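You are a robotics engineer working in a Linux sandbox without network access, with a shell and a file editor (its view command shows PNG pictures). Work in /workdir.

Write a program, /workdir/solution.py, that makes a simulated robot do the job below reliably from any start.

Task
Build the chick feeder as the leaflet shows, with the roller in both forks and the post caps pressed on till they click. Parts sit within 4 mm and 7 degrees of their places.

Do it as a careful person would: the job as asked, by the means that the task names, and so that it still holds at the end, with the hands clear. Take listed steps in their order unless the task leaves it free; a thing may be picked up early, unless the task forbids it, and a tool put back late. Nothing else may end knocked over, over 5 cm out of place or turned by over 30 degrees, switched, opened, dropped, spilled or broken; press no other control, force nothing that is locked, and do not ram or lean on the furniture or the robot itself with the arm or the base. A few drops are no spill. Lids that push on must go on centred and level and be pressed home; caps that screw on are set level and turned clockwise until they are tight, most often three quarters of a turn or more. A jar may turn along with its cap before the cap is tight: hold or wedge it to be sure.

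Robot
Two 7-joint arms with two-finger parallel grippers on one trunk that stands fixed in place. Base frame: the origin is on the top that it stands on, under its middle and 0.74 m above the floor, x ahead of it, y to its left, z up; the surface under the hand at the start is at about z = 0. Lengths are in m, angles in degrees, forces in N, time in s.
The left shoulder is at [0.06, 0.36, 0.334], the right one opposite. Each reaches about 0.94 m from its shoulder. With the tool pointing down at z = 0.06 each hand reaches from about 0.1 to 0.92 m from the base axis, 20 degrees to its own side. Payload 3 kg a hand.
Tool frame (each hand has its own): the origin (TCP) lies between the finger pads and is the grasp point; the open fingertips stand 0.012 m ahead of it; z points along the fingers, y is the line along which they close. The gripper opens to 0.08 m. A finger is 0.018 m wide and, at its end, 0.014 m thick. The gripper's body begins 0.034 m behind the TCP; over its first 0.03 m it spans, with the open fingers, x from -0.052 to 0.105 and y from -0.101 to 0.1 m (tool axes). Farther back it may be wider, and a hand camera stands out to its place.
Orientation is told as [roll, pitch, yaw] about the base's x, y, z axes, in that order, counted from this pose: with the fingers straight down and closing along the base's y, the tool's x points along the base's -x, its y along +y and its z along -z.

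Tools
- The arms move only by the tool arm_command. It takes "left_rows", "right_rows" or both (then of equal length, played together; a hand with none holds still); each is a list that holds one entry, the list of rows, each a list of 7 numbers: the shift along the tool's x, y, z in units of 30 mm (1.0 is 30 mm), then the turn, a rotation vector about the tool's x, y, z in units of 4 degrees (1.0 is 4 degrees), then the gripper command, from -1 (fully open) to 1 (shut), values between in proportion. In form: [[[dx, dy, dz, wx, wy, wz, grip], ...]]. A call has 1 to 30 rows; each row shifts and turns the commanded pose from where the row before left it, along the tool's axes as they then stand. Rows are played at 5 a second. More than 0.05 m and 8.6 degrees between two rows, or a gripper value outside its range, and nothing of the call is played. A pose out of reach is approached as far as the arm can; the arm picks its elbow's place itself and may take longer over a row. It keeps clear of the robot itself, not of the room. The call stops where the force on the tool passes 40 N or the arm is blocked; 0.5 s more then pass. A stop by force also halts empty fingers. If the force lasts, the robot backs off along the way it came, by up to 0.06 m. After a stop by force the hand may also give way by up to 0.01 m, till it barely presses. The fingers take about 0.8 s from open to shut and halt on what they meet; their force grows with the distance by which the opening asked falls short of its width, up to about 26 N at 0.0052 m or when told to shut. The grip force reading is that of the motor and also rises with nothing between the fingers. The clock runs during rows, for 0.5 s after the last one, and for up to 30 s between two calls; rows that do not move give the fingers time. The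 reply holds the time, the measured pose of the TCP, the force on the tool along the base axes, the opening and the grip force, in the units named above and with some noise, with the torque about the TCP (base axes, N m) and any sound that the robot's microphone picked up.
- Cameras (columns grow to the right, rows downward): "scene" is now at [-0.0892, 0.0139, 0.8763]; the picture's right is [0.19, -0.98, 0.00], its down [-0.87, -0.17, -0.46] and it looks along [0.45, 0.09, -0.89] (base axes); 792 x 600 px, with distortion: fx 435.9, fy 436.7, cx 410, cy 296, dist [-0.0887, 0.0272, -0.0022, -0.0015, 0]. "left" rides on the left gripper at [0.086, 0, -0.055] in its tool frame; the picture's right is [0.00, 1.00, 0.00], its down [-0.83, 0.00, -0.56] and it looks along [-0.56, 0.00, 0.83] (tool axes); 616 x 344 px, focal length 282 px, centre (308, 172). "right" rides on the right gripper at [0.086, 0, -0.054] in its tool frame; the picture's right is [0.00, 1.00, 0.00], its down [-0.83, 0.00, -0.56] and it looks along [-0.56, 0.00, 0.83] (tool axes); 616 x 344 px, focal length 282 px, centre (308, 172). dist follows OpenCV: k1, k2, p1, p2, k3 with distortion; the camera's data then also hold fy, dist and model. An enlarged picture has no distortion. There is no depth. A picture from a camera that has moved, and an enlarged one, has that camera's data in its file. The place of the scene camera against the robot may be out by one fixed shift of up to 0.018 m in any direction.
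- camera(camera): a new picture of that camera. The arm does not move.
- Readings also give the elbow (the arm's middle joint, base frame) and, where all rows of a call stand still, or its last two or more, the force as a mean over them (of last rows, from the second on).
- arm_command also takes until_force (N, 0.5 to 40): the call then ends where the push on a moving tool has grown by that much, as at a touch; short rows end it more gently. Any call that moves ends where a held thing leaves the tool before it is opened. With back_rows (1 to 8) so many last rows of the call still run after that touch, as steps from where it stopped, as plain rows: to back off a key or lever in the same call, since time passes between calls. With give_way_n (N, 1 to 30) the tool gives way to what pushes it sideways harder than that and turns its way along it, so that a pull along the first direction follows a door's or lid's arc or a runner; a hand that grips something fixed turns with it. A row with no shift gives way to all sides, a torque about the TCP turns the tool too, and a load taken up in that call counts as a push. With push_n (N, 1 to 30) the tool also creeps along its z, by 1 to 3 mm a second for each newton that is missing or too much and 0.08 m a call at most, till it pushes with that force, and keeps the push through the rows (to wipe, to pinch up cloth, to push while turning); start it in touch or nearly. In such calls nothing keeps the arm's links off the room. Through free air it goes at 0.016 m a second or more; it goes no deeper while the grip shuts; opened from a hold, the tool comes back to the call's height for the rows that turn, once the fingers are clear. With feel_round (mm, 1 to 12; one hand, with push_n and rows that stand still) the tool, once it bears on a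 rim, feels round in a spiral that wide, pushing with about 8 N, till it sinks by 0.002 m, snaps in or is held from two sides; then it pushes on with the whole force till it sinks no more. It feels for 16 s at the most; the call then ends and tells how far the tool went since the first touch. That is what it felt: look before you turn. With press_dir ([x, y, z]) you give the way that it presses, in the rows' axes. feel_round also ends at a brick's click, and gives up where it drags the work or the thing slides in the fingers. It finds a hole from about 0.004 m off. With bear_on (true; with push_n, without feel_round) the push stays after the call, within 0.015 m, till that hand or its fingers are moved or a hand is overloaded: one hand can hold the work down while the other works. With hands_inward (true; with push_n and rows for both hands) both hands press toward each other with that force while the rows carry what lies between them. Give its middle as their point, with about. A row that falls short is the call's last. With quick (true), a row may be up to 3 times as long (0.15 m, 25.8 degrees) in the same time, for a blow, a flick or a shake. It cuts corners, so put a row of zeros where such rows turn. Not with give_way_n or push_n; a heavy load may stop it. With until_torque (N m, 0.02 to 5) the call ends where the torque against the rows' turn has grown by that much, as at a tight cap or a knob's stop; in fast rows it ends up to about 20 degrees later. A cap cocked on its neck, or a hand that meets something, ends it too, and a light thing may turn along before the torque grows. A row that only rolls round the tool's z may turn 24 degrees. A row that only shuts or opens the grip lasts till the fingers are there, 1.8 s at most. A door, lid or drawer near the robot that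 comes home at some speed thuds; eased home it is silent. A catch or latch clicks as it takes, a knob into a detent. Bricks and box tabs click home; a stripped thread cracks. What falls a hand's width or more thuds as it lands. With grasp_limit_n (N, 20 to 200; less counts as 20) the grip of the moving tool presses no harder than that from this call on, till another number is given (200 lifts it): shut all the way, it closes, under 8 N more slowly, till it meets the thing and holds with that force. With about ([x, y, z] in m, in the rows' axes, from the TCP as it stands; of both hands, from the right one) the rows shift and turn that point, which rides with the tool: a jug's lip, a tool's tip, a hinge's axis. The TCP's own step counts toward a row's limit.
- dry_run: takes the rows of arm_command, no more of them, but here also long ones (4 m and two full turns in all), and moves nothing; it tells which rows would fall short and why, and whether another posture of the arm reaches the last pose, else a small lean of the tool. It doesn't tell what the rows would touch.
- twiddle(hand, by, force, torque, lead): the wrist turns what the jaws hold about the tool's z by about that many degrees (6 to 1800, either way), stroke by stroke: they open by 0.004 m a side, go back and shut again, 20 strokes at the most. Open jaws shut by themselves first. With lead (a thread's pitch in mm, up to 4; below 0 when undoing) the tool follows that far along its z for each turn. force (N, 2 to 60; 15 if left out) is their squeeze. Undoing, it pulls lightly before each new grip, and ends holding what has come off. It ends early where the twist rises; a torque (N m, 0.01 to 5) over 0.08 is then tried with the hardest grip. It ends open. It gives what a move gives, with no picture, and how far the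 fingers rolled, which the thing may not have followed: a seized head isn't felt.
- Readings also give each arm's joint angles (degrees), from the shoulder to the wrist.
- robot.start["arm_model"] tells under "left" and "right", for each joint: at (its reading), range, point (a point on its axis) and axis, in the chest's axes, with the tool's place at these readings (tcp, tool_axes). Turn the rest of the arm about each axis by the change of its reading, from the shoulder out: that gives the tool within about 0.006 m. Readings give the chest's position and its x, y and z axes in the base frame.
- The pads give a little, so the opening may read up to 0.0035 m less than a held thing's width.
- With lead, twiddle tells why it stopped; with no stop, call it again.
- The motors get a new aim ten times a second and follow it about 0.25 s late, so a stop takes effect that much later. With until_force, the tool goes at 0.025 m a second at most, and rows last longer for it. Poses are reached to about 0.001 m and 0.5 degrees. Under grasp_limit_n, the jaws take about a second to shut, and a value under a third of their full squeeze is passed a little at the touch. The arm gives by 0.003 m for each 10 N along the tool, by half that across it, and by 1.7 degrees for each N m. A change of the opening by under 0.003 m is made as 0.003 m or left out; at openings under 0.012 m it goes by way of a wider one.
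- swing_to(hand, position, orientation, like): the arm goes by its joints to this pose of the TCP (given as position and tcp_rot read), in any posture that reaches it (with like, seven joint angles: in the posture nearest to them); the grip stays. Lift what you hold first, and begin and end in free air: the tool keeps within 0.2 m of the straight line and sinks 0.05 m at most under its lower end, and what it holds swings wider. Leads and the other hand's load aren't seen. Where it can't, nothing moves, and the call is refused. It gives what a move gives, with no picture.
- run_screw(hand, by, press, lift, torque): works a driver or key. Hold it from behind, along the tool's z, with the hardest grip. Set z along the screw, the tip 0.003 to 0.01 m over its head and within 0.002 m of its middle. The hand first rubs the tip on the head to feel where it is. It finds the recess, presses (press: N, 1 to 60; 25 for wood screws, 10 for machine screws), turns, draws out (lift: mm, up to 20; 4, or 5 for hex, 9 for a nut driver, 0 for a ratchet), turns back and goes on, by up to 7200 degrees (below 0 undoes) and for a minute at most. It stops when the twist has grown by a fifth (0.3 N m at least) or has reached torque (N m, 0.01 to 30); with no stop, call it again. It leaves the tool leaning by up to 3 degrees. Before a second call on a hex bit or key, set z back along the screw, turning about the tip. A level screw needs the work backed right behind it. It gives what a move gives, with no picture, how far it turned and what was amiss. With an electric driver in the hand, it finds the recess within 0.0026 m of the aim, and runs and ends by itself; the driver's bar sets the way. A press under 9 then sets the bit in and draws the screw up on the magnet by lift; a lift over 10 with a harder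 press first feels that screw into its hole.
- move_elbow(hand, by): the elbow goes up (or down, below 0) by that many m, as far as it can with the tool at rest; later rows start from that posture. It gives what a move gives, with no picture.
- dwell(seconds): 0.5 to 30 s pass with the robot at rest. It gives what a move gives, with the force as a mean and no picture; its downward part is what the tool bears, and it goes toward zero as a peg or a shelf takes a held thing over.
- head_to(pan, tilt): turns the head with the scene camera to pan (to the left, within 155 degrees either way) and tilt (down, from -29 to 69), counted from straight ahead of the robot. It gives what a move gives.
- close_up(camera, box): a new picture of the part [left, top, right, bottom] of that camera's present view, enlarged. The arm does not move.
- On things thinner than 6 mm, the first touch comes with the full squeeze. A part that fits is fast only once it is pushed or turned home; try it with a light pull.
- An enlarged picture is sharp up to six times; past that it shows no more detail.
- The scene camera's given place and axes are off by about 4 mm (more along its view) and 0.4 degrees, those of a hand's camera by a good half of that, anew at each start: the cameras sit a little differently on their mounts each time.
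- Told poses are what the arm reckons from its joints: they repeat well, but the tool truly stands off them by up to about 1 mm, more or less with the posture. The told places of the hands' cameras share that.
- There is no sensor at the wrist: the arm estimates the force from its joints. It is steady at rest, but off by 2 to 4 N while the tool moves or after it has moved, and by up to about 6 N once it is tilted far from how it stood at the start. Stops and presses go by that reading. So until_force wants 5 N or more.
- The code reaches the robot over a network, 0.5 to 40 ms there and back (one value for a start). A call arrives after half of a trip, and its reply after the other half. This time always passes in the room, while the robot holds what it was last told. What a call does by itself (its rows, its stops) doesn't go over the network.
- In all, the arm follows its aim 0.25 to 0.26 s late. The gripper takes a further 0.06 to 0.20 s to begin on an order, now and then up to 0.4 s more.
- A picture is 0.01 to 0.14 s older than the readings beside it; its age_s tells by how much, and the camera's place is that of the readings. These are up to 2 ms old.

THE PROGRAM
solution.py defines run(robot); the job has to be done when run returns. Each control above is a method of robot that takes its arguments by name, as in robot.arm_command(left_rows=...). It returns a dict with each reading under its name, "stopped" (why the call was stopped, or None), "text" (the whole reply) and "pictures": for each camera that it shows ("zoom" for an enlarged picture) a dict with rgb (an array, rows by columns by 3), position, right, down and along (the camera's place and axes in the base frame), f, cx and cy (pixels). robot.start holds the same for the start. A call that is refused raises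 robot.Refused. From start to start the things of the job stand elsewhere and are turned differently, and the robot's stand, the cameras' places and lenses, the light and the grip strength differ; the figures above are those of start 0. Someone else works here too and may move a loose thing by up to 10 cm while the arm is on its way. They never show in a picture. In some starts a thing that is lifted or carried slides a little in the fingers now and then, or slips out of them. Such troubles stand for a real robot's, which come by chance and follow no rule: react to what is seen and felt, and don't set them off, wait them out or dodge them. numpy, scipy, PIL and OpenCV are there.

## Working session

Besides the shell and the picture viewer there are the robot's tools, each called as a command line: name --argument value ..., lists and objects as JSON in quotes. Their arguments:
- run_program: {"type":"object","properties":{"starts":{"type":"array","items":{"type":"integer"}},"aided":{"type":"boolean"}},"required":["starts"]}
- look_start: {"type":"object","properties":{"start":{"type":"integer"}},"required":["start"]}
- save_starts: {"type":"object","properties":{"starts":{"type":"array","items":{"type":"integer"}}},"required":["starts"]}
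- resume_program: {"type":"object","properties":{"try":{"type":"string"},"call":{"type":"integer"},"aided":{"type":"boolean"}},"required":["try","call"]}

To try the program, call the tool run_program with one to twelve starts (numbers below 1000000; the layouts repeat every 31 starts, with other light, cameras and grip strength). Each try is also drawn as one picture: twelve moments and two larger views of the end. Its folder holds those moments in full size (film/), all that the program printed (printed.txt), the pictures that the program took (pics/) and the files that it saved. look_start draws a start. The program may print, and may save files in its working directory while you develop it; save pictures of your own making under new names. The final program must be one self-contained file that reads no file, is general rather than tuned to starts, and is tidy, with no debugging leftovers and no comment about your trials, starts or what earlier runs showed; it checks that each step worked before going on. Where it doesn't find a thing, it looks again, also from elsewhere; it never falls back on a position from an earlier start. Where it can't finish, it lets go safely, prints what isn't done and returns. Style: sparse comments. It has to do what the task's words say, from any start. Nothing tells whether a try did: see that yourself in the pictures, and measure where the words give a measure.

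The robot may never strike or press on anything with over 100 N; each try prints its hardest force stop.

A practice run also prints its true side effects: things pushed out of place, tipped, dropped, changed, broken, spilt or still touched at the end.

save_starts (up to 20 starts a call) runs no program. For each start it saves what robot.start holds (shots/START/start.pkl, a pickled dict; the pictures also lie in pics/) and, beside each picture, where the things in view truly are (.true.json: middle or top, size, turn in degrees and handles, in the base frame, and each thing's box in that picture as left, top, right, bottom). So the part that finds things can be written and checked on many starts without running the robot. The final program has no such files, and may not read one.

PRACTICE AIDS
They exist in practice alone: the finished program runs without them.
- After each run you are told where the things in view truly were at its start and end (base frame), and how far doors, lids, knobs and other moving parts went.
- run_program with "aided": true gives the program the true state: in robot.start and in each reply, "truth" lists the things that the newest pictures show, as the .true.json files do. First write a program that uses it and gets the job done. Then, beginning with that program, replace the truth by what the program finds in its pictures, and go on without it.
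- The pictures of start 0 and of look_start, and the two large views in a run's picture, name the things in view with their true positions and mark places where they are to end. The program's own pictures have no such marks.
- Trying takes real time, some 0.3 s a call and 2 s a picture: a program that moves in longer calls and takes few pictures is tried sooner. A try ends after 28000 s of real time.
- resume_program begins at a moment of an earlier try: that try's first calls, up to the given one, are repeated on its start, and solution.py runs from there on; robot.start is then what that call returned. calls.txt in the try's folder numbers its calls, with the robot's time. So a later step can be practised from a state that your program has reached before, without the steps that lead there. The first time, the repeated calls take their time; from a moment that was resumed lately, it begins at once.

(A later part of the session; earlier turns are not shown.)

```bash
cd /workdir && sed -n 420,670p src/h_job.py
```

```text
        outward = np.array([np.sign(mouth[:3, 0] @ (mouth - self.room.base)[:3, 3]), side, 0])
        corner = 13 * MM * outward * (1 if step.shape is POST else -1)

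        def tilted(aside, depth, angle):
            lean = pose(corner + (aside * outward - depth * UP) * MM, turn(unit(np.cross(UP, corner)) * angle * DEG))
            return mouth @ lean @ shift(*-corner) @ inverse(hand.hold)

        self.rig.glide(hand, raised(hand.aim, 4 * MM))
        self.rig.glide(hand, tilted(-2, -3, 14), step=0.01)
        self.rig.trim(hand, tilted(-2, -3, 14), hand.hold[:3, 3])
        for stage in ((-2, 3.3, 14), (2, 3.3, 14), (2.3, 3.6, 7), (2.3, 4.2, 0), (0, 4.6, 0)):
            if self.rig.glide(hand, tilted(*stage), step=0.004, until_force=8):
                return

    def enter(self, hand, step, attempt):
        """Gets the held part a little way in. Tells whether it went."""
        def blocked():
            return self.height(hand, step) > step.entry - 3.3 * MM

        self.bring(hand, raised(self.mouth(hand, step), 3 * MM))
        if self.lower(hand, step, step.entry - 6 * MM) and step.shape in (TROUGH, DIVIDER, HOOP):
            self.rig.feel(hand, push_n=10, feel_round=3 + attempt // 2)
        elif blocked() and step.shape in (POST, CAP):
            self.hook(hand, step, (-1) ** attempt)
        return not blocked()

    def insert(self, hand, step):
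        rig = self.rig
        for attempt in range(ATTEMPTS):
            self.measure(hand, step)
            self.bring(hand, raised(self.mouth(hand, step), 4 * MM))
            hand.way_out = raised(hand.aim, 0.01)
            self.measure(hand, step, watched=attempt > 0)
            rig.heard = ""
            if self.enter(hand, step, attempt):
                self.lower(hand, step, -3 * MM, force=10)
                if step.shape is CAP and self.height(hand, step) < 3.5 * MM:
                    rig.glide(hand, raised(hand.aim, -12 * MM), step=0.001, until_force=24)
                if step.shape is CAP and rig.clicked():
                    return
                self.measure(hand, step)
                if self.seated(step, hand.T @ hand.hold, 7 if step.shape is HOOP else 4):
                    return
            rig.glide(hand, raised(hand.aim, step.entry + 6 * MM - self.height(hand, step)), step=0.005)
        raise Trouble(f"the {step.shape.name} does not go in")

    def press(self, hand, step):
        """Presses a cap home with the shut fingertips."""
        rig = self.rig
        top = shift(*carry(self.seat(step), (0, 0, 18 * MM)) + UP * 12 * MM) @ spin(z=heading_of(hand.T) + 180) @ POINTING_DOWN
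        rig.jaws(hand, 0)
        for force in (28, 36):
            rig.go(hand, raised(top, 0.01))
            rig.trim(hand, raised(top, 0.01))
            rig.glide(hand, raised(top, -0.014), step=0.001, until_force=force)
            if rig.clicked():
                break
        else:
            print("A cap sits on its post, but no click was heard.")
        rig.go(hand, raised(top, 0.06))

    def let_go(self, hand):
        part, hand.part = hand.part, None
        part.T, part.held, part.rest = hand.T @ hand.hold, self.rig.other(hand).part is part, None
        if apart(hand.aim, hand.T)[0] > 2 * MM:  # a hand that still presses would spring on as it opens
            self.rig.glide(hand, hand.T)
        hand.way_out = raised(hand.aim, 0.06, hand.way)
        if hand.held_width > 12 * MM:  # jaws that part at once can flick a light part aside
            self.rig.jaws(hand, hand.held_width + 2 * MM)
        self.rig.jaws(hand, hand.held_width + 14 * MM)
        self.rig.go(hand, hand.way_out, step=0.015)
        hand.way_out = None
        return part

    def carry_to(self, hand, seats, height):
        """Takes the held part to that height over the first of the seats that it can be brought to."""
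        solids, other = self.room.solids(), self.rig.other(hand).body()
        for give, seat in itertools.product((0.0, 3 * MM), seats):
            T = off_table(seat @ inverse(hand.hold), hand.width + 12 * MM)
            found = self.planner.approach(hand, T, hand.width + 12 * MM, solids, other, height, give)
            if found:
                _, hand.way, q = found
                self.travel(hand, raised(T, height, hand.way), q)
                return seat
        raise Blocked(f"the {hand.part.shape.name} cannot be brought to its place")

    def set_down(self, hand, spots, early=8 * MM):
        """Sets the held part down at one of the spots. It may touch that much earlier than expected."""
        spot = self.carry_to(hand, spots, 0.04)
        above, down = hand.aim, raised(hand.aim, -0.04, hand.way)
        self.rig.glide(hand, raised(down, -4 * MM), step=0.002, until_force=6)
        height = hand.T[2, 3] - down[2, 3]
        if height > early:
            self.rig.go(hand, above)
            raise Blocked(f"the {hand.part.shape.name} met something on its way down")
        if apart(spot, hand.part.T)[0] > 0.02:
            hand.part.failed = []
        sure, part = hand.part.rest is not None and spot[2, 2] > 0.99 and height < 4 * MM, self.let_go(hand)
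        part.T[2, 3], part.rest = spot[2, 3], spot[2, 3] if sure else None

    # ---- the steps

    def seats(self, step):
        return [self.seat(step) @ twin for twin in step.shape.twins if twin[2, 2] > 0]

    def fetch(self, part, step, to_come=()):
        """Moves a part that is hard to get at to the open table. Tells whether there was a way."""
        spots = self.planner.free_spots(part, self.seats(step), step.hover, to_come) if part.upright else []
        plan = self.planner.plan(part, spots, 0.04, fine=False)
        if not plan and part.rest is None:
            plan, spots = self.planner.rescue(part), []
        if plan:
            self.pick(plan)
            self.set_down(plan.hand, [plan.seat] + spots)
            if part.rest is None:
                self.review()
        return bool(plan)

    def look_ahead(self):
        """Moves the roller and the caps aside in good time where they are in the way or would be shut in."""
        room = self.room
        for shape in (ROLLER, CAP):
            index = [step.shape for step in self.steps].index(shape)
            step, to_come = self.steps[index], [(s.shape, self.seat(s)) for s in self.steps[:index]]
            for part in room.loose(shape):
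                if self.steps[index - 1].part or part not in room.parts:
                    continue
                if part.rest is None and Solids([(shape, part.T)]).gap(Solids([(BASE, room.base)])) < 0.03:
                    if len(part.failed) < 8:
                        self.fetch(part, step, to_come)
                elif not part.handy and len(part.failed) < 3:
                    plan = self.planner.plan_ahead(part, self.seats(step), step.hover, to_come)
                    part.handy = bool(plan and plan.cost < 6) or self.fetch(part, step, to_come)

    def choose(self, step):
        """A plan for the step, if need be after moving a part to where it is easier to take."""
        planner, seats = self.planner, self.seats(step)
        for _ in range(4):
            loose = sorted(self.room.loose(step.shape), key=lambda part: np.linalg.norm(part.middle - seats[0][:3, 3]))
            for fallen in (True, False):  # a fallen part may be in the way
                parts = [part for part in loose if (part.rest is None) == fallen]
                plans = (planner.plan(part, seats, step.hover) or planner.relay(part, seats, step.hover) for part in parts)
                plans = list(itertools.islice(filter(None, plans), 2))
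                if plans:
                    return min(plans, key=lambda plan: plan.cost)
                if any(self.fetch(part, step) for part in parts):
                    break
            else:
                break
        for part in self.room.loose(step.shape):
            self.forget(part)
        raise Trouble(f"no {step.shape.name} was found that can be taken")

    def build(self, step):
        self.look_ahead()
        plan = self.choose(step)
        self.pick(plan)
        if plan.then:
            self.hand_over(plan.hand, plan.then)
            plan = plan.then
        hand = plan.hand
        self.carry_to(hand, [plan.seat] + self.seats(step), step.hover)
        self.insert(hand, step)
        part = self.let_go(hand)
        if step.shape is CAP and not self.rig.clicked():
            self.press(hand, step)
        seat = self.seat(step, part.T)
        fit = Fit(step.shape, seat, spread(1.5, 2.0 if step.shape is HOOP else 0.7), [self.rig.look(hand.name)],
                  self.room.things(part))
        part.T = fit.T
        if step.shape is CAP and self.rig.clicked():
            part.T = seat
        elif fit.support < 0.3 or not self.seated(step, fit.T, 4):
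            raise Trouble(f"the {step.shape.name} did not stay in its place")
        part.built, step.part = True, part

    def put_away(self, hand):
        """Puts what the hand holds back where it was, or else on the open table."""
        part = hand.part
        self.park(self.rig.other(hand))
        step = next(s for s in self.steps if s.shape is part.shape and not s.part)
        fit = self.in_fingers(hand, self.watch(hand) + [self.rig.look(hand.name)])
        if fit.support > 0.55:
            hand.hold = inverse(hand.T) @ fit.T
        try:
            self.set_down(hand, hand.homes)
        except Blocked:
            hanging = self.planner.open_spots(part, grounded(part.shape, POINTING_DOWN @ hand.hold))
            spots = self.planner.free_spots(part, self.seats(step), step.hover) + list(itertools.islice(hanging, 12))
            self.set_down(hand, spots, early=0.035)

    def free(self, hand):
        """Takes the hand out of where it is and empties it."""
        if hand.part and hand.empty():
            hand.part.rest = None
            self.forget(hand.part, carry(hand.T @ hand.hold, hand.part.shape.middle))
            hand.part = None
        if hand.way_out is not None:
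            if not hand.part:
                self.rig.jaws(hand, max(hand.width + 12 * MM, OPEN * (1 - hand.grip) / 2))
            self.rig.glide(hand, hand.way_out, step=0.006)
            hand.way_out = None
        if hand.part:
            self.put_away(hand)

    def lay_down(self, hand):
        """Lowers what the hand still holds until it rests on something, and lets go."""
        if hand.part:
            self.rig.glide(hand, raised(hand.aim, -hand.T[2, 3]), step=0.005, until_force=6)
            self.let_go(hand)

    def by_load(self):
        return sorted(self.rig.hands, key=lambda hand: hand.part is not None)

    def complete(self, step):
        for attempt in range(RESTARTS):
            try:
                if attempt:
                    for hand in self.by_load():
                        self.free(hand)
                    self.review()
                return self.build(step)
            except Trouble:
                if attempt == RESTARTS - 1:
                    raise

    def work(self):
        self.survey()
        for step in self.steps:
            self.complete(step)

    def leave(self):
        """Ends with both hands empty and clear of the work."""
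        for action, hand in itertools.product((self.free, self.lay_down, self.park), self.by_load()):
            try:
                action(hand)
            except (Trouble, self.rig.robot.Refused) as trouble:
                print(f"While clearing the hands: {trouble}.")


def run(robot):
    job = Job(robot)
    try:
        job.work()
    except Exception as trouble:  # whatever it was, the hands are emptied and cleared
        print(f"Stopped: {trouble}.")
    job.leave()
    undone = [step.shape.name for step in job.steps if not step.part]
    print(f"Not done: {', '.join(undone)}." if undone else "The feeder is built.")
```

```bash
cd /workdir && cat src/g_plan.py
```

```text
# ---------------------------------------------------------------- the room and the ways through it

JIG = Shape("jig", [box(186, 76, (-38, -25))])
STAND = Shape("stand", [box((0, 195), 210, (0, 4))])
UNSEEN = Shape("unseen", [box(2000, 2000, (-200, 0))])
RACKS = {HOOP: Shape("rack", [box(18, 55, (0, 20))]), DIVIDER: Shape("rack", [box(21, 34, (0, 17))]),
         POST: Shape("rack", [box(28, 28, (0, 26))])}


def grounded(shape, T):
    return raised(T, -lowest([(shape, T)]))


def laid(shape, T, top):
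    """The thing at T, turned the shortest way until that axis of it points up, and put on the table."""
    return grounded(shape, shape.turned(T, Rotation.align_vectors([T[2, :3]], [top])[0].as_matrix()))


def off_table(T, width):
    """The tool's pose, raised as far as the hand needs to be clear of the table."""
    return raised(T, max(0.0, 2 * MM - lowest(hand_at(T, width))))


class Part:
    """A part at T. Rest is the height at which it stands level, or None where it lies anyhow, as its views show."""

    def __init__(self, shape, T, rest):
        self.shape, self.T, self.rest = shape, T, rest
        self.built = self.held = self.handy = False
        self.failed, self.views = [], []
        self.settle()

    def settle(self):
        """Takes out of the measured pose what the way that the part rests rules out."""
        shape, T = self.shape, self.T
        self.level = self.rest is not None or shape is ROLLER
        if self.level:
            lean = -np.arcsin(T[2, 0]) / DEG * (shape is HOOP or self.rest is None)
            self.T = shift(*T[:2, 3], T[2, 3] if self.rest is None else self.rest) @ spin(y=lean, z=heading_of(T))
        elif shape not in RACKS or not self.upright:
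            flat = laid(shape, T, self.top)
            if np.abs(carry(flat - T, shape.corners)).max() < 3 * MM:
                self.T, self.level = flat, True

    def doubt(self, mm):
        return (resting_doubt if self.level else tumbled_doubt)(self.shape, self.T, mm)

    def distrust(self, hand, grasp):
        """What a grasp costs for being like those that have failed."""
        alike = [np.linalg.norm(old.T[:3, 3] - grasp.T[:3, 3]) < 12 * MM and abs(old.T[:3, 1] @ grasp.T[:3, 1]) > 0.9
                 for _, old in self.failed]
        return sum(alike) + 1.5 * self.failed.count((hand, grasp)) + 0.7 * sum(old is hand for old, _ in self.failed)

    @property
    def upright(self):
        return self.T[2, 2] > 0.8

    @property
    def top(self):
        return max([*np.eye(3), *-np.eye(3)], key=lambda axis: self.T[2, :3] @ axis)

    @property
    def middle(self):
        return carry(self.T, self.shape.middle)


class Room:
    """What stands where."""

    def __init__(self, trunk, low, high):
        self.low, self.high = low, high
        (_, right), (far, left) = low / MM, high / MM
        beyond = [box((far + 10, far + 400), 2000, 1500), box(2000, (right - 400, right - 60), 1500),
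                  box(2000, (left + 150, left + 900), (0, 290))]
        self.bounds = trunk + [(HEAD, np.eye(4)), (Shape("walls", beyond), np.eye(4))]
        self.fixed, self.parts, self.base = [], [], None
        self.to_come = []  # parts imagined in their places, when planning ahead

    def on_table(self, points):
        return ((points[:, :2] > self.low) & (points[:, :2] < self.high)).all(1)

    def put_base(self, T):
        for part in self.parts:
            if part.built:
                part.T = T @ inverse(self.base) @ part.T
        self.base = T

    def things(self, *without):
        gone = [shape for shape, _ in self.to_come]
        parts = [(p.shape, p.T) for p in self.parts if not p.held and p not in without and p.shape not in gone]
        return self.fixed + [(BASE, self.base), (JIG, self.base)] + parts + self.to_come

    def beside_base(self):
        return [thing for thing in self.things() if thing[0] not in (BASE, JIG)]

    def solids(self, *without):
        return Solids(self.bounds + self.things(*without))

    def loose(self, shape):
        return [p for p in self.parts if p.shape is shape and not p.built and not p.held]


class Grasp:
    """A way to take a part: T is the tool's pose in the part's frame before the jaws shut, shut the pose after.

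    A grasp that is askew or aside lets the jaws turn or push the part into line; far askew, they may hold its corners.
    """

    def __init__(self, point, heading, width, cost, tilt=0, along=0, aside=0, askew=0, frame=np.eye(4)):
        self.width, self.pushes = width * MM, bool(aside or askew)
        self.cost = cost + (tilt / 14) ** 2 + abs(aside) / 5 + (askew / 18) ** 2
        cornered = abs(askew) > 30
        self.fine = self.cost < 7 and not cornered  # good enough to put the part in with
        rise = 12 * np.cos(tilt * DEG) + 9 * abs(np.sin(tilt * DEG)) - 12
        centre = frame @ shift(*np.array(point) * MM + UP * rise * MM) @ spin(z=heading)
        lean = spin(y=tilt) @ POINTING_DOWN
        self.shut = centre @ shift(x=along * MM) @ lean
        self.T = centre @ spin(z=askew) @ shift(along * MM, aside * MM) @ lean
        across_jaws = width * (np.cos(askew * DEG) + abs(np.sin(askew * DEG)))
        self.opening = min((across_jaws + 18 + 2 * abs(aside)) * MM, OPEN)
        self.outcomes = [(self.width, self.shut)] + [((across_jaws - 1.5) * MM, self.T @ shift(y=-aside * MM))] * cornered


def grasps(point, heading, width, cost=0.0, tilts=(15, 30, 45), alongs=(), asides=(), askews=(), lean=15):
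    def both(values):
        return [0] + [s * v for v in values for s in (-1, 1)]

    return [Grasp(point, heading + side, width, cost + abs(along) / lean, tilt, along, aside, askew)
            for side, tilt, along, aside, askew in itertools.product((0, 180), *map(both, (tilts, alongs, asides, askews)))]


def pinches(shape, spots, axes):
    return [(spot, np.eye(3)[axis], float(2 * shape.half[axis] / MM)) for spot in spots for axis in axes]


GRASPS = {
    TROUGH: grasps((0, 0, 26), 0, 56, alongs=(35, 70, 100)),
    DIVIDER: grasps((0, 0, 52), 90, 5),
    HOOP: grasps((0, 0, 93.7), 90, 5, tilts=(15, 30)),
    POST: grasps((0, 0, 133), 0, 26, tilts=(15, 30)) + grasps((0, 0, 133), 90, 26, 0.5, tilts=(15, 30)),
    ROLLER: grasps((0, 0, 3), 0, 26, alongs=(30, 60, 90, 120), asides=(20,)) + [
        grasp for end in (-147, 147) for grasp in grasps((end, 0, 2), 0, 6, 12.0)],
    CAP: [grasp for heading in (0, 90) for grasp in grasps(
        (0, 0, 15), heading, 34, tilts=(15, 30, 45, 60), alongs=(13,), asides=(12,), askews=(20, 38), lean=2)],
}
PINCHES = {  # for parts that have fallen: a point, the line of the jaws or else of the wire, the width in mm
    TROUGH: pinches(TROUGH, grid(across(80, 5), 0, 20), (1,)) + pinches(TROUGH, grid(across(80, 5), (-21, 21), 20), (2,)),
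    DIVIDER: pinches(DIVIDER, grid(0, 0, (10, 20, 38, 48)), (0, 1)) + pinches(DIVIDER, grid(0, (-15, 0, 15), 29), (0, 2)),
    HOOP: [(spot, unit(b - a), 5) for a, b, _ in HOOP.rods for spot in along(a, b, 24 * MM)],
    POST: pinches(POST, grid(0, 0, (10, 30, 50, 72, 95)), (0, 1)),
    ROLLER: [],
    CAP: pinches(CAP, grid(0, 0, (7, 13)), (0, 1)),
}
HOVER = 0.085
TIGHT = 8  # the cost of a pose that the robot only just allows
MEETING = (0.35, -0.12, 0.26), (0.55, 0.12, 0.36)  # the space in which a part changes hands
Plan = namedtuple("Plan", "cost part hand grasp seat then", defaults=[None])


class Planner:
    """Chooses postures and ways that keep an arm, its hand and its load clear of everything."""

    def __init__(self, rig, room):
        self.rig, self.room = rig, room

    def hand_gap(self, T, width, solids):
        """How far the hand is from coming too near to anything; below zero it is."""
        fingers, body = hand_at(T, width)[:2], hand_at(T, width)[2:]
        if lowest(fingers + body) < 1.5 * MM or Solids(fingers).gap(solids) < 0.8 * MM:
            return -1.0
        return Solids(body).gap(solids) - 5 * MM

    def arm_gaps(self, hand, q, solids, other, tool=None):
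        """At each posture, the arm's clearance from the room and from the other arm; with tool, also of these balls on it."""
        arm = hand.arm
        tools, balls = arm.place(q)
        own, own_radii = beads(hand_at(np.eye(4), OPEN / 2)) if tool is None else tool
        own = own @ tools[:, :3, :3].transpose(0, 2, 1) + tools[:, None, :3, 3]
        moving = np.concatenate([balls[:, arm.trunk:], own], 1)
        radii = np.r_[arm.radius[arm.trunk:], own_radii]
        count = len(radii) if tool else len(arm.radius) - arm.trunk
        room = solids.distance(moving[:, :count].reshape(-1, 3)).reshape(len(q), -1)
        gap = (np.minimum(room, moving[:, :count, 2]) - radii[:count]).min(1)
        fore = arm.wrist - arm.trunk
        between = np.linalg.norm(moving[:, fore:, None] - balls[:, None, :arm.trunk], axis=3)
        gap = np.minimum(gap, (between - radii[fore:, None] - arm.radius[:arm.trunk]).min((1, 2)) - 0.03)
        between = cdist(moving.reshape(-1, 3), other[0]) - other[1]
        return np.array([gap, (between.min(1).reshape(len(q), -1) - radii).min(1) - 0.03])

    def parked_body(self, hand):
        idle = copy.copy(hand)
        (idle.T, idle.q), idle.part = hand.park, None
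        return idle.body()

    def surroundings(self, other):
        """The solids and the balls to keep clear of. The other hand may be approached if it holds out a part."""
        if not other.part:
            return self.room.solids(), other.body()
        offered = hand_at(other.T, other.width) + [(other.part.shape, other.part.T)]
        balls = other.arm.place(other.q[None])[1][0], other.arm.radius
        return Solids(self.room.bounds + self.room.things() + offered), balls

    def reach(self, hand, poses, width, solids, other, give=0.0):
        """The cost and the first posture of going through the poses, or None. Give narrows the margins."""
        gaps, arm, most = [], hand.arm, 9 + give / MM
        for T in poses[::-1]:
            gaps.append(self.hand_gap(T, width, solids))
            if gaps[-1] < -give:
                return None
        options = arm.postures(poses[-1])
        if not len(options):
            return None
        options = options[np.argsort(arm.strain(options))]
        options = options[np.sort(np.unique(np.rint(options[:, :6] / 10), axis=0, return_index=True)[1])[:40]]
        room = self.arm_gaps(hand, options, solids, other)
        costs = arm.strain(options) + 20 * np.maximum(0, 0.05 - room.min(0)) + 300 * np.maximum(0, 0.022 - room[1])
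        costs[room.min(0) < 5 * MM - give] = np.inf
        for _ in range(3):
            q, cost = options[costs.argmin()], costs.min()
            costs[np.abs(options - q).max(1) < 25] = np.inf
            for T in poses[-2::-1]:
                q = arm.follow(q, T) if cost < most else None
                if q is None or self.arm_gaps(hand, q[None], solids, other).min() < 5 * MM - give:
                    break
                cost = max(cost, arm.strain(q[None])[0])
            else:
                if cost < most:
                    tight = not self.rig.allows(hand, poses[::-1], width, 6 * MM)
                    if tight and not self.rig.allows(hand, poses[::-1], width, -give):
                        return None
                    return cost + 80 * max(0, 0.015 - min(gaps)) + TIGHT * tight, q
        return None

    def approach(self, hand, T, width, solids, other, height=HOVER, give=0.0, lengthwise=False):
        """The cost, the direction and the first posture of the best way in to T, or None."""
        leaning, rolled, ways = T[2, 2] > -0.99 and height == HOVER, abs(T[2, 1]) > 0.15, []
        for way in [-T[:3, 2]] if lengthwise or rolled else [UP] + [-T[:3, 2], unit(-T[:3, 2] * (2, 2, 1))] * bool(leaning):
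            found = self.reach(hand, [raised(T, h, way) for h in np.linspace(height, 0, 4)], width, solids, other, give)
            ways += [(found[0], way, found[1])] if found else []
            if found and found[0] < TIGHT:
                break
        return min(ways, key=lambda option: option[0], default=None)

    def plan(self, part, seats, height, fine=True):
        """The best hand, grasp, way in, posture and seat for taking the part to one of the seats, or None."""
        around, there = self.room.solids(), self.room.solids(part)
        others = {hand: self.parked_body(self.rig.other(hand)) for hand in self.rig.hands}
        best, known = None, {}
        cradled = Solids([(part.shape, part.T)]).gap(Solids(self.room.fixed)) < 5 * MM
        options = [(grasp.cost + part.distrust(hand, grasp), grasp, hand)
                   for grasp, hand in itertools.product(GRASPS[part.shape], self.rig.hands)
                   if part.upright and (grasp.fine or not fine) and not (cradled and grasp.pushes)]
        for least, grasp, hand in sorted(options, key=lambda option: option[0]):
            if best and least + 0.4 > best.cost:
                break
            pick = self.approach(hand, part.T @ grasp.T, grasp.opening, around, others[hand])
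            for seat in seats if pick else ():
                T = seat @ grasp.shut
                key = (hand, grasp.width, *np.round(T, 3).ravel())
                if key not in known:
                    known[key] = self.approach(hand, T, grasp.width + 12 * MM, there, others[hand], height)
                if known[key]:
                    travel = np.abs(np.r_[known[key][2] - pick[2], pick[2] - hand.q]).sum() / 1500
                    cost = least + pick[0] + known[key][0] + travel
                    if not best or cost < best.cost:
                        best = Plan(cost, part, hand, grasp, seat)
        return best

    def deepest(self, part, solids):
        """Grasps of a part that lies anyhow, each as deep as there is room for."""
        for spot, line, width in PINCHES[part.shape]:
            line = part.T[:3, :3] @ line
            y = unit(np.cross(UP, line)) if part.shape is HOOP else line
            x = unit(np.cross(y, UP))
            frame = inverse(part.T) @ pose(carry(part.T, spot), np.column_stack([x, y, np.cross(x, y)]))
            askews = (0, -25, 25) if abs(y[2]) < 0.1 and width > 20 else (0,) * int(abs(y[2]) < 0.6)
            for heading, tilt, askew in itertools.product((0, 180), range(-60, 61, 15), askews):
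                options = (Grasp((0, 0, up), heading, width, up / 4, tilt, askew=askew, frame=frame)
                           for up in (0, 3, 6, 8, 10, 11.2, 12))
                yield from itertools.islice((g for g in options if self.hand_gap(part.T @ g.T, g.opening, solids) > 0), 1)

    def pickups(self, part):
        """Plans for picking up a fallen part anyhow, the best first."""
        around, found = self.room.solids(), []
        for hand, grasp in itertools.product(self.rig.hands, self.deepest(part, around)):
            way = self.approach(hand, part.T @ grasp.T, grasp.opening, around, self.parked_body(self.rig.other(hand)))
            found += [Plan(way[0] + grasp.cost + part.distrust(hand, grasp), part, hand, grasp, None)] if way else []
        return sorted(found, key=lambda plan: plan.cost)

    def meeting(self, giver, grasp):
        """The cost, the pose and the posture in which the giver best holds out its part to be taken by that grasp."""
        taker, noise, found = self.rig.other(giver), np.random.default_rng(0), []
        solids, parked, side = self.room.solids(giver.part), self.parked_body(taker), np.sign(giver.arm.point[0, 1])
        turns = Rotation.from_quat(noise.normal(size=(2000, 4))).as_matrix()
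        handy = turns[..., 2] @ (0.3, -side, -0.7) + turns @ (giver.hold @ grasp.T)[:3, 2] @ (0.3, side, -0.7)
        posed = copy.copy(giver)
        posed.part = copy.copy(giver.part)
        for rotation in turns[np.argsort(-handy)[:50]]:
            posed.T = pose(noise.uniform(*MEETING), rotation)
            offer = self.reach(giver, [posed.T @ shift(z=-back) for back in (0, 0.03, 0.06)], giver.width, solids, parked)
            if offer and len(found) < 6:
                posed.q, posed.part.T = offer[1], posed.T @ giver.hold
                take = self.approach(taker, posed.part.T @ grasp.T, grasp.opening, *self.surroundings(posed), lengthwise=True)
                if take:
                    found.append((offer[0] + take[0], posed.T, posed.q))
        return min(found, key=lambda option: option[0], default=None)

    def relay(self, part, seats, height):
        """A plan in which one hand picks up a fallen part and the other takes it over to put it in, or None."""
        if part.rest is not None:
            return None
        there, givings, takings, found = self.room.solids(part), self.pickups(part), {}, []
        for hand, grasp, seat in itertools.product(self.rig.hands, GRASPS[part.shape], seats):
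            if givings and grasp.cost < 5 and not grasp.pushes:
                way = self.approach(hand, seat @ grasp.shut, grasp.width + 12 * MM, there,
                                    self.parked_body(self.rig.other(hand)), height)
                takings.setdefault((hand, grasp), []).extend([Plan(way[0] + grasp.cost, part, hand, grasp, seat)] if way else [])
        pairs = [(giving, min(plans, key=lambda plan: plan.cost)) for giving in givings for (hand, _), plans in takings.items()
                 if plans and hand is not giving.hand]
        tried = 0
        for giving, taking in sorted(pairs, key=lambda pair: pair[0].cost + pair[1].cost):
            if tried == 12 or len(found) == 4:
                break
            gap = min(Solids(hand_at(a.shut @ shift(z=-back), a.width + 18 * MM)).gap(Solids(hand_at(b.shut, b.width)))
                      for a, b in itertools.permutations((giving.grasp, taking.grasp)) for back in (0, 0.015, 0.04))
            if gap > 9 * MM:
                tried += 1
                giver = copy.copy(giving.hand)
                giver.part, giver.hold, giver.width = part, inverse(giving.grasp.shut), giving.grasp.width
                meeting = self.meeting(giver, taking.grasp)
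                if meeting:
                    cost = giving.cost + taking.cost + meeting[0] + 100 * max(0, 0.02 - gap)
                    found.append(giving._replace(cost=cost, then=taking))
        return min((plan for plan in found if plan.cost < 7), key=lambda plan: plan.cost, default=None)

    def plan_ahead(self, part, seats, height, to_come):
        self.room.to_come = to_come
        plan = self.plan(part, seats, height)
        self.room.to_come = []
        return plan

    def open_spots(self, part, rest):
        """The part's pose rest, shifted and turned to places on the open table, the nearest first."""
        solids, options, given = self.room.solids(part), [], []
        spots = grid(np.arange(150, 720, 40), np.arange(-640, 641, 40), 0)
        spots = spots[self.room.on_table(spots + (0.1, 0.1, 0)) & self.room.on_table(spots - (0.1, 0.1, 0))]
        for turned in range(0, 360, 30):
            T = spin(z=turned) @ shift(*-carry(rest, part.shape.middle)[:2]) @ rest
            points = carry(raised(T, 0.02), LOOKS[part.shape].core[::3])
            room = solids.distance((spots[:, None] + points).reshape(-1, 3)).reshape(len(spots), -1).min(1)
            costs = np.linalg.norm(spots - part.middle, axis=1) + 8 * np.maximum(0, 0.09 - room)
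            options += [(costs[i], shift(*spots[i]) @ T) for i in np.flatnonzero(room > 0.04)]
        for _, T in sorted(options, key=lambda option: option[0]):
            if all(apart(T, other)[0] > 0.07 for other in given):
                given.append(T)
                yield T

    def free_spots(self, part, seats, height, to_come=()):
        """Poses on the open table from which the part can well be taken to its seats."""
        was, found = part.T, []
        if part.shape in RACKS:
            return found
        for part.T in list(itertools.islice(self.open_spots(part, laid(part.shape, was, UP)), 25)):
            plan = len(found) < 3 and self.plan_ahead(part, seats, height, list(to_come))
            found += [part.T] * bool(plan and plan.cost < 2.5)
        part.T = was
        return [T @ twin for T in found for twin in part.shape.twins if twin[2, 2] > 0]

    def rescue(self, part):
        """A plan that takes a fallen part to the open table and lays it there, the right way up if it can stand so."""
        shape, there, pickups = part.shape, self.room.solids(part), self.pickups(part)
        on_edge = shape.half > 2 * shape.half.min()

        def cramped(spot):
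            """Low where a hand has room to come at the part from the side of its top."""
            way = carry(spot, shape.middle) + np.outer((0.1, 0.18, 0.26), spot[:3, 2] * (1, 1, 0) + 0.7 * UP)
            return np.maximum(0, 0.12 - there.distance(way)).sum()

        for top in sorted([*np.eye(3), *-np.eye(3)], key=lambda axis: 9 * abs(on_edge @ axis) - 2 * axis[2] - part.T[2, :3] @ axis):
            rest = laid(shape, part.T, top)
            drops = [(-lowest(hand_at(rest @ plan.grasp.shut, plan.grasp.opening)) / MM, plan) for plan in pickups]
            fitting = sorted((pair for pair in drops if pair[0] < 10), key=lambda pair: max(pair[0], 0) / 3 + pair[1].cost)
            spots = [shape.turned(spot, turn(top * turned * DEG))
                     for spot in itertools.islice(self.open_spots(part, rest), 6) for turned in range(0, 360, 45)]
            spots = [spot for spot in spots if np.abs(carry(spot - part.T, shape.corners)).max() > 0.015]
            for (_, plan), spot in itertools.product(fitting[:6], sorted(spots, key=cramped)):
                width, other = plan.grasp.width + 12 * MM, self.parked_body(self.rig.other(plan.hand))
                way = self.approach(plan.hand, off_table(spot @ plan.grasp.shut, width), width, there, other, 0.04)
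                if way and way[0] < 2 and Solids([(shape, spot)]).gap(there) > 0.04:
                    return plan._replace(seat=spot)
        return None

    def vantages(self, hands, points, distance, headings, slant):
        """Hands, poses and postures from which a camera sees the points, from about that far and that way."""
        miss = np.random.default_rng(0).normal(size=(1200, 6)) * np.linspace(0, 1.5, 1200)[:, None]
        heading = np.resize(headings, len(miss)) + 20 * miss[:, 0]
        sights = Rotation.from_euler("yz", np.column_stack([12 * miss[:, 1] - slant, heading]), degrees=True).apply(-UP)
        eyes = points.mean(0) - sights * distance * np.exp(0.2 * miss[:, 2:3])
        turns = np.column_stack([15 * miss[:, 3], 20 * miss[:, 4] + 0.7 * (34 - slant), heading + 40 * miss[:, 5]])
        options = []
        for eye, angles, cost in zip(eyes, turns, (miss ** 2) @ (1, 1, 1, 0.4, 0.2, 0.2)):
            T = shift(*eye) @ spin(*angles) @ POINTING_DOWN @ shift(*-CAMERA[:3, 3])
            seen = carry(inverse(T @ CAMERA), points)
            flat = seen[:, :2] / np.maximum(seen[:, 2:], MM)
            if (np.abs(flat) < (0.95, 0.55)).all():
                options.append((cost + 6 * (flat.mean(0) ** 2).sum(), eye, T))
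        options.sort(key=lambda option: option[0])
        rooms = {hand: Solids(self.room.bounds + self.room.things() + self.rig.other(hand).blocks()) for hand in hands}
        others, found = {hand: self.rig.other(hand).body() for hand in hands}, []
        for (cost, eye, T), hand in itertools.product(options, hands):
            while found and found[0][0] < cost + 1.5:
                yield found.pop(0)[1:]
            hidden = rooms[hand].hide(eye, points) | Solids(hand_at(T, hand.width, boom=False)).hide(eye, points)
            if hidden.mean() < 0.45 and self.hand_gap(T, hand.width, rooms[hand]) > 0.015:
                reached = self.reach(hand, [T], hand.width, rooms[hand], others[hand])
                if reached:
                    cost += 4 * hidden.mean() + reached[0] + np.abs(reached[1] - hand.q).sum() / 500
                    found = sorted(found + [(cost, hand, T, reached[1])], key=lambda option: option[0])
        yield from (option[1:] for option in found)

    def routes(self, hand, goal, refused=()):
        """Lists of postures that lead to the goal posture by swings that touch nothing, plain ones first."""
        arm, other, ends = hand.arm, self.rig.other(hand).body(), np.array([hand.q, goal])
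        tool, poses = beads(hand_at(np.eye(4), hand.width) + hand.load()), arm.place(ends)[0]
        low = min((carry(T, tool[0])[:, 2] - tool[1]).min() for T in poses)
        floor = UNSEEN, shift(z=np.clip(low - 0.06, 0, 0.13))  # things may have been moved, so no way dips without need
        solids = Solids(self.room.bounds + self.room.things() + [floor])
        gaps = self.arm_gaps(hand, ends, solids, other, tool).min(0)
        lean = max(30 if hand.part else 80, 10 + np.arccos(np.clip(-poses[:, 2, 2], -1, 1)).max() / DEG)

        def clear(a, b):
            if any(np.abs(np.array([a, b]) - leg).max() < 20 for leg in refused):
                return False
            path = np.linspace(a, b, int(np.abs(b - a).max() / 2.5) + 4)
            for some in (path[::-5], path):
                tools = arm.place(some)[0]
                away = np.linalg.norm(tools[:, None, :3, 3] - poses[:, :3, 3], axis=2)
                need = np.minimum(0.03, (gaps - 3 * MM + 0.08 * away).min(1))
                if (tools[:, 2, 2] > -np.cos(lean * DEG)).any() or (self.arm_gaps(hand, some, solids, other, tool) < need).any():
                    return False
            return True

        def exits(q):
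            found = [q]
            for way in (UP, unit((1, 0, 1)), unit((1, np.sign(arm.point[0, 1]), 1))):
                rung, T = q, arm.place(q[None])[0][0]
                for _ in range(6 if way is UP else 3):
                    T = raised(T, 0.06, way)
                    rung = arm.follow(rung, T) if T[2, 3] < 0.56 else None
                    if rung is None or not clear(q, rung):
                        break
                    found.append(rung)
            return found

        def shortened(path):
            reached = next(i for i in range(len(path) - 1, 0, -1) if i == 1 or clear(path[0], path[i]))
            return [path[reached]] + (shortened(path[reached:]) if reached < len(path) - 1 else [])

        if clear(hand.q, goal):
            yield [goal]
        outs, ins = exits(hand.q), exits(goal)
        for i, j in sorted(itertools.product(range(len(outs)), range(len(ins))), key=lambda p: (sum(p), max(p)))[1:60]:
            if clear(outs[i], ins[j]):
                yield [outs[i]] * (i > 0) + [ins[j]] * (j > 0) + [goal]
        trees = [[[end[0]]] + [[end[0], q] for q in end[1:]] for end in (outs, ins)]  # each branch from its root on
        noise, weights = np.random.default_rng(0), np.array([1, 1, 0.8, 0.8, 0.4, 0.4, 0.2])
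        for turn_of in range(1200):
            grown, met = trees[turn_of % 2], trees[1 - turn_of % 2]
            aim = noise.normal(grown[noise.integers(len(grown))][-1] + noise.random() * (ends[1 - turn_of % 2] - ends[turn_of % 2]) / 2,
                               noise.uniform(4, 20) / weights ** 0.5)
            branch = min(grown, key=lambda b: np.linalg.norm((b[-1] - aim) * weights))
            if arm.slack(aim).min() > 4 and clear(branch[-1], aim):
                grown.append(branch + [aim])
                nearest = min(met, key=lambda b: np.linalg.norm((b[-1] - aim) * weights))
                if clear(aim, nearest[-1]):
                    yield shortened((grown[-1] + nearest[::-1])[::1 - 2 * (turn_of % 2)])
```

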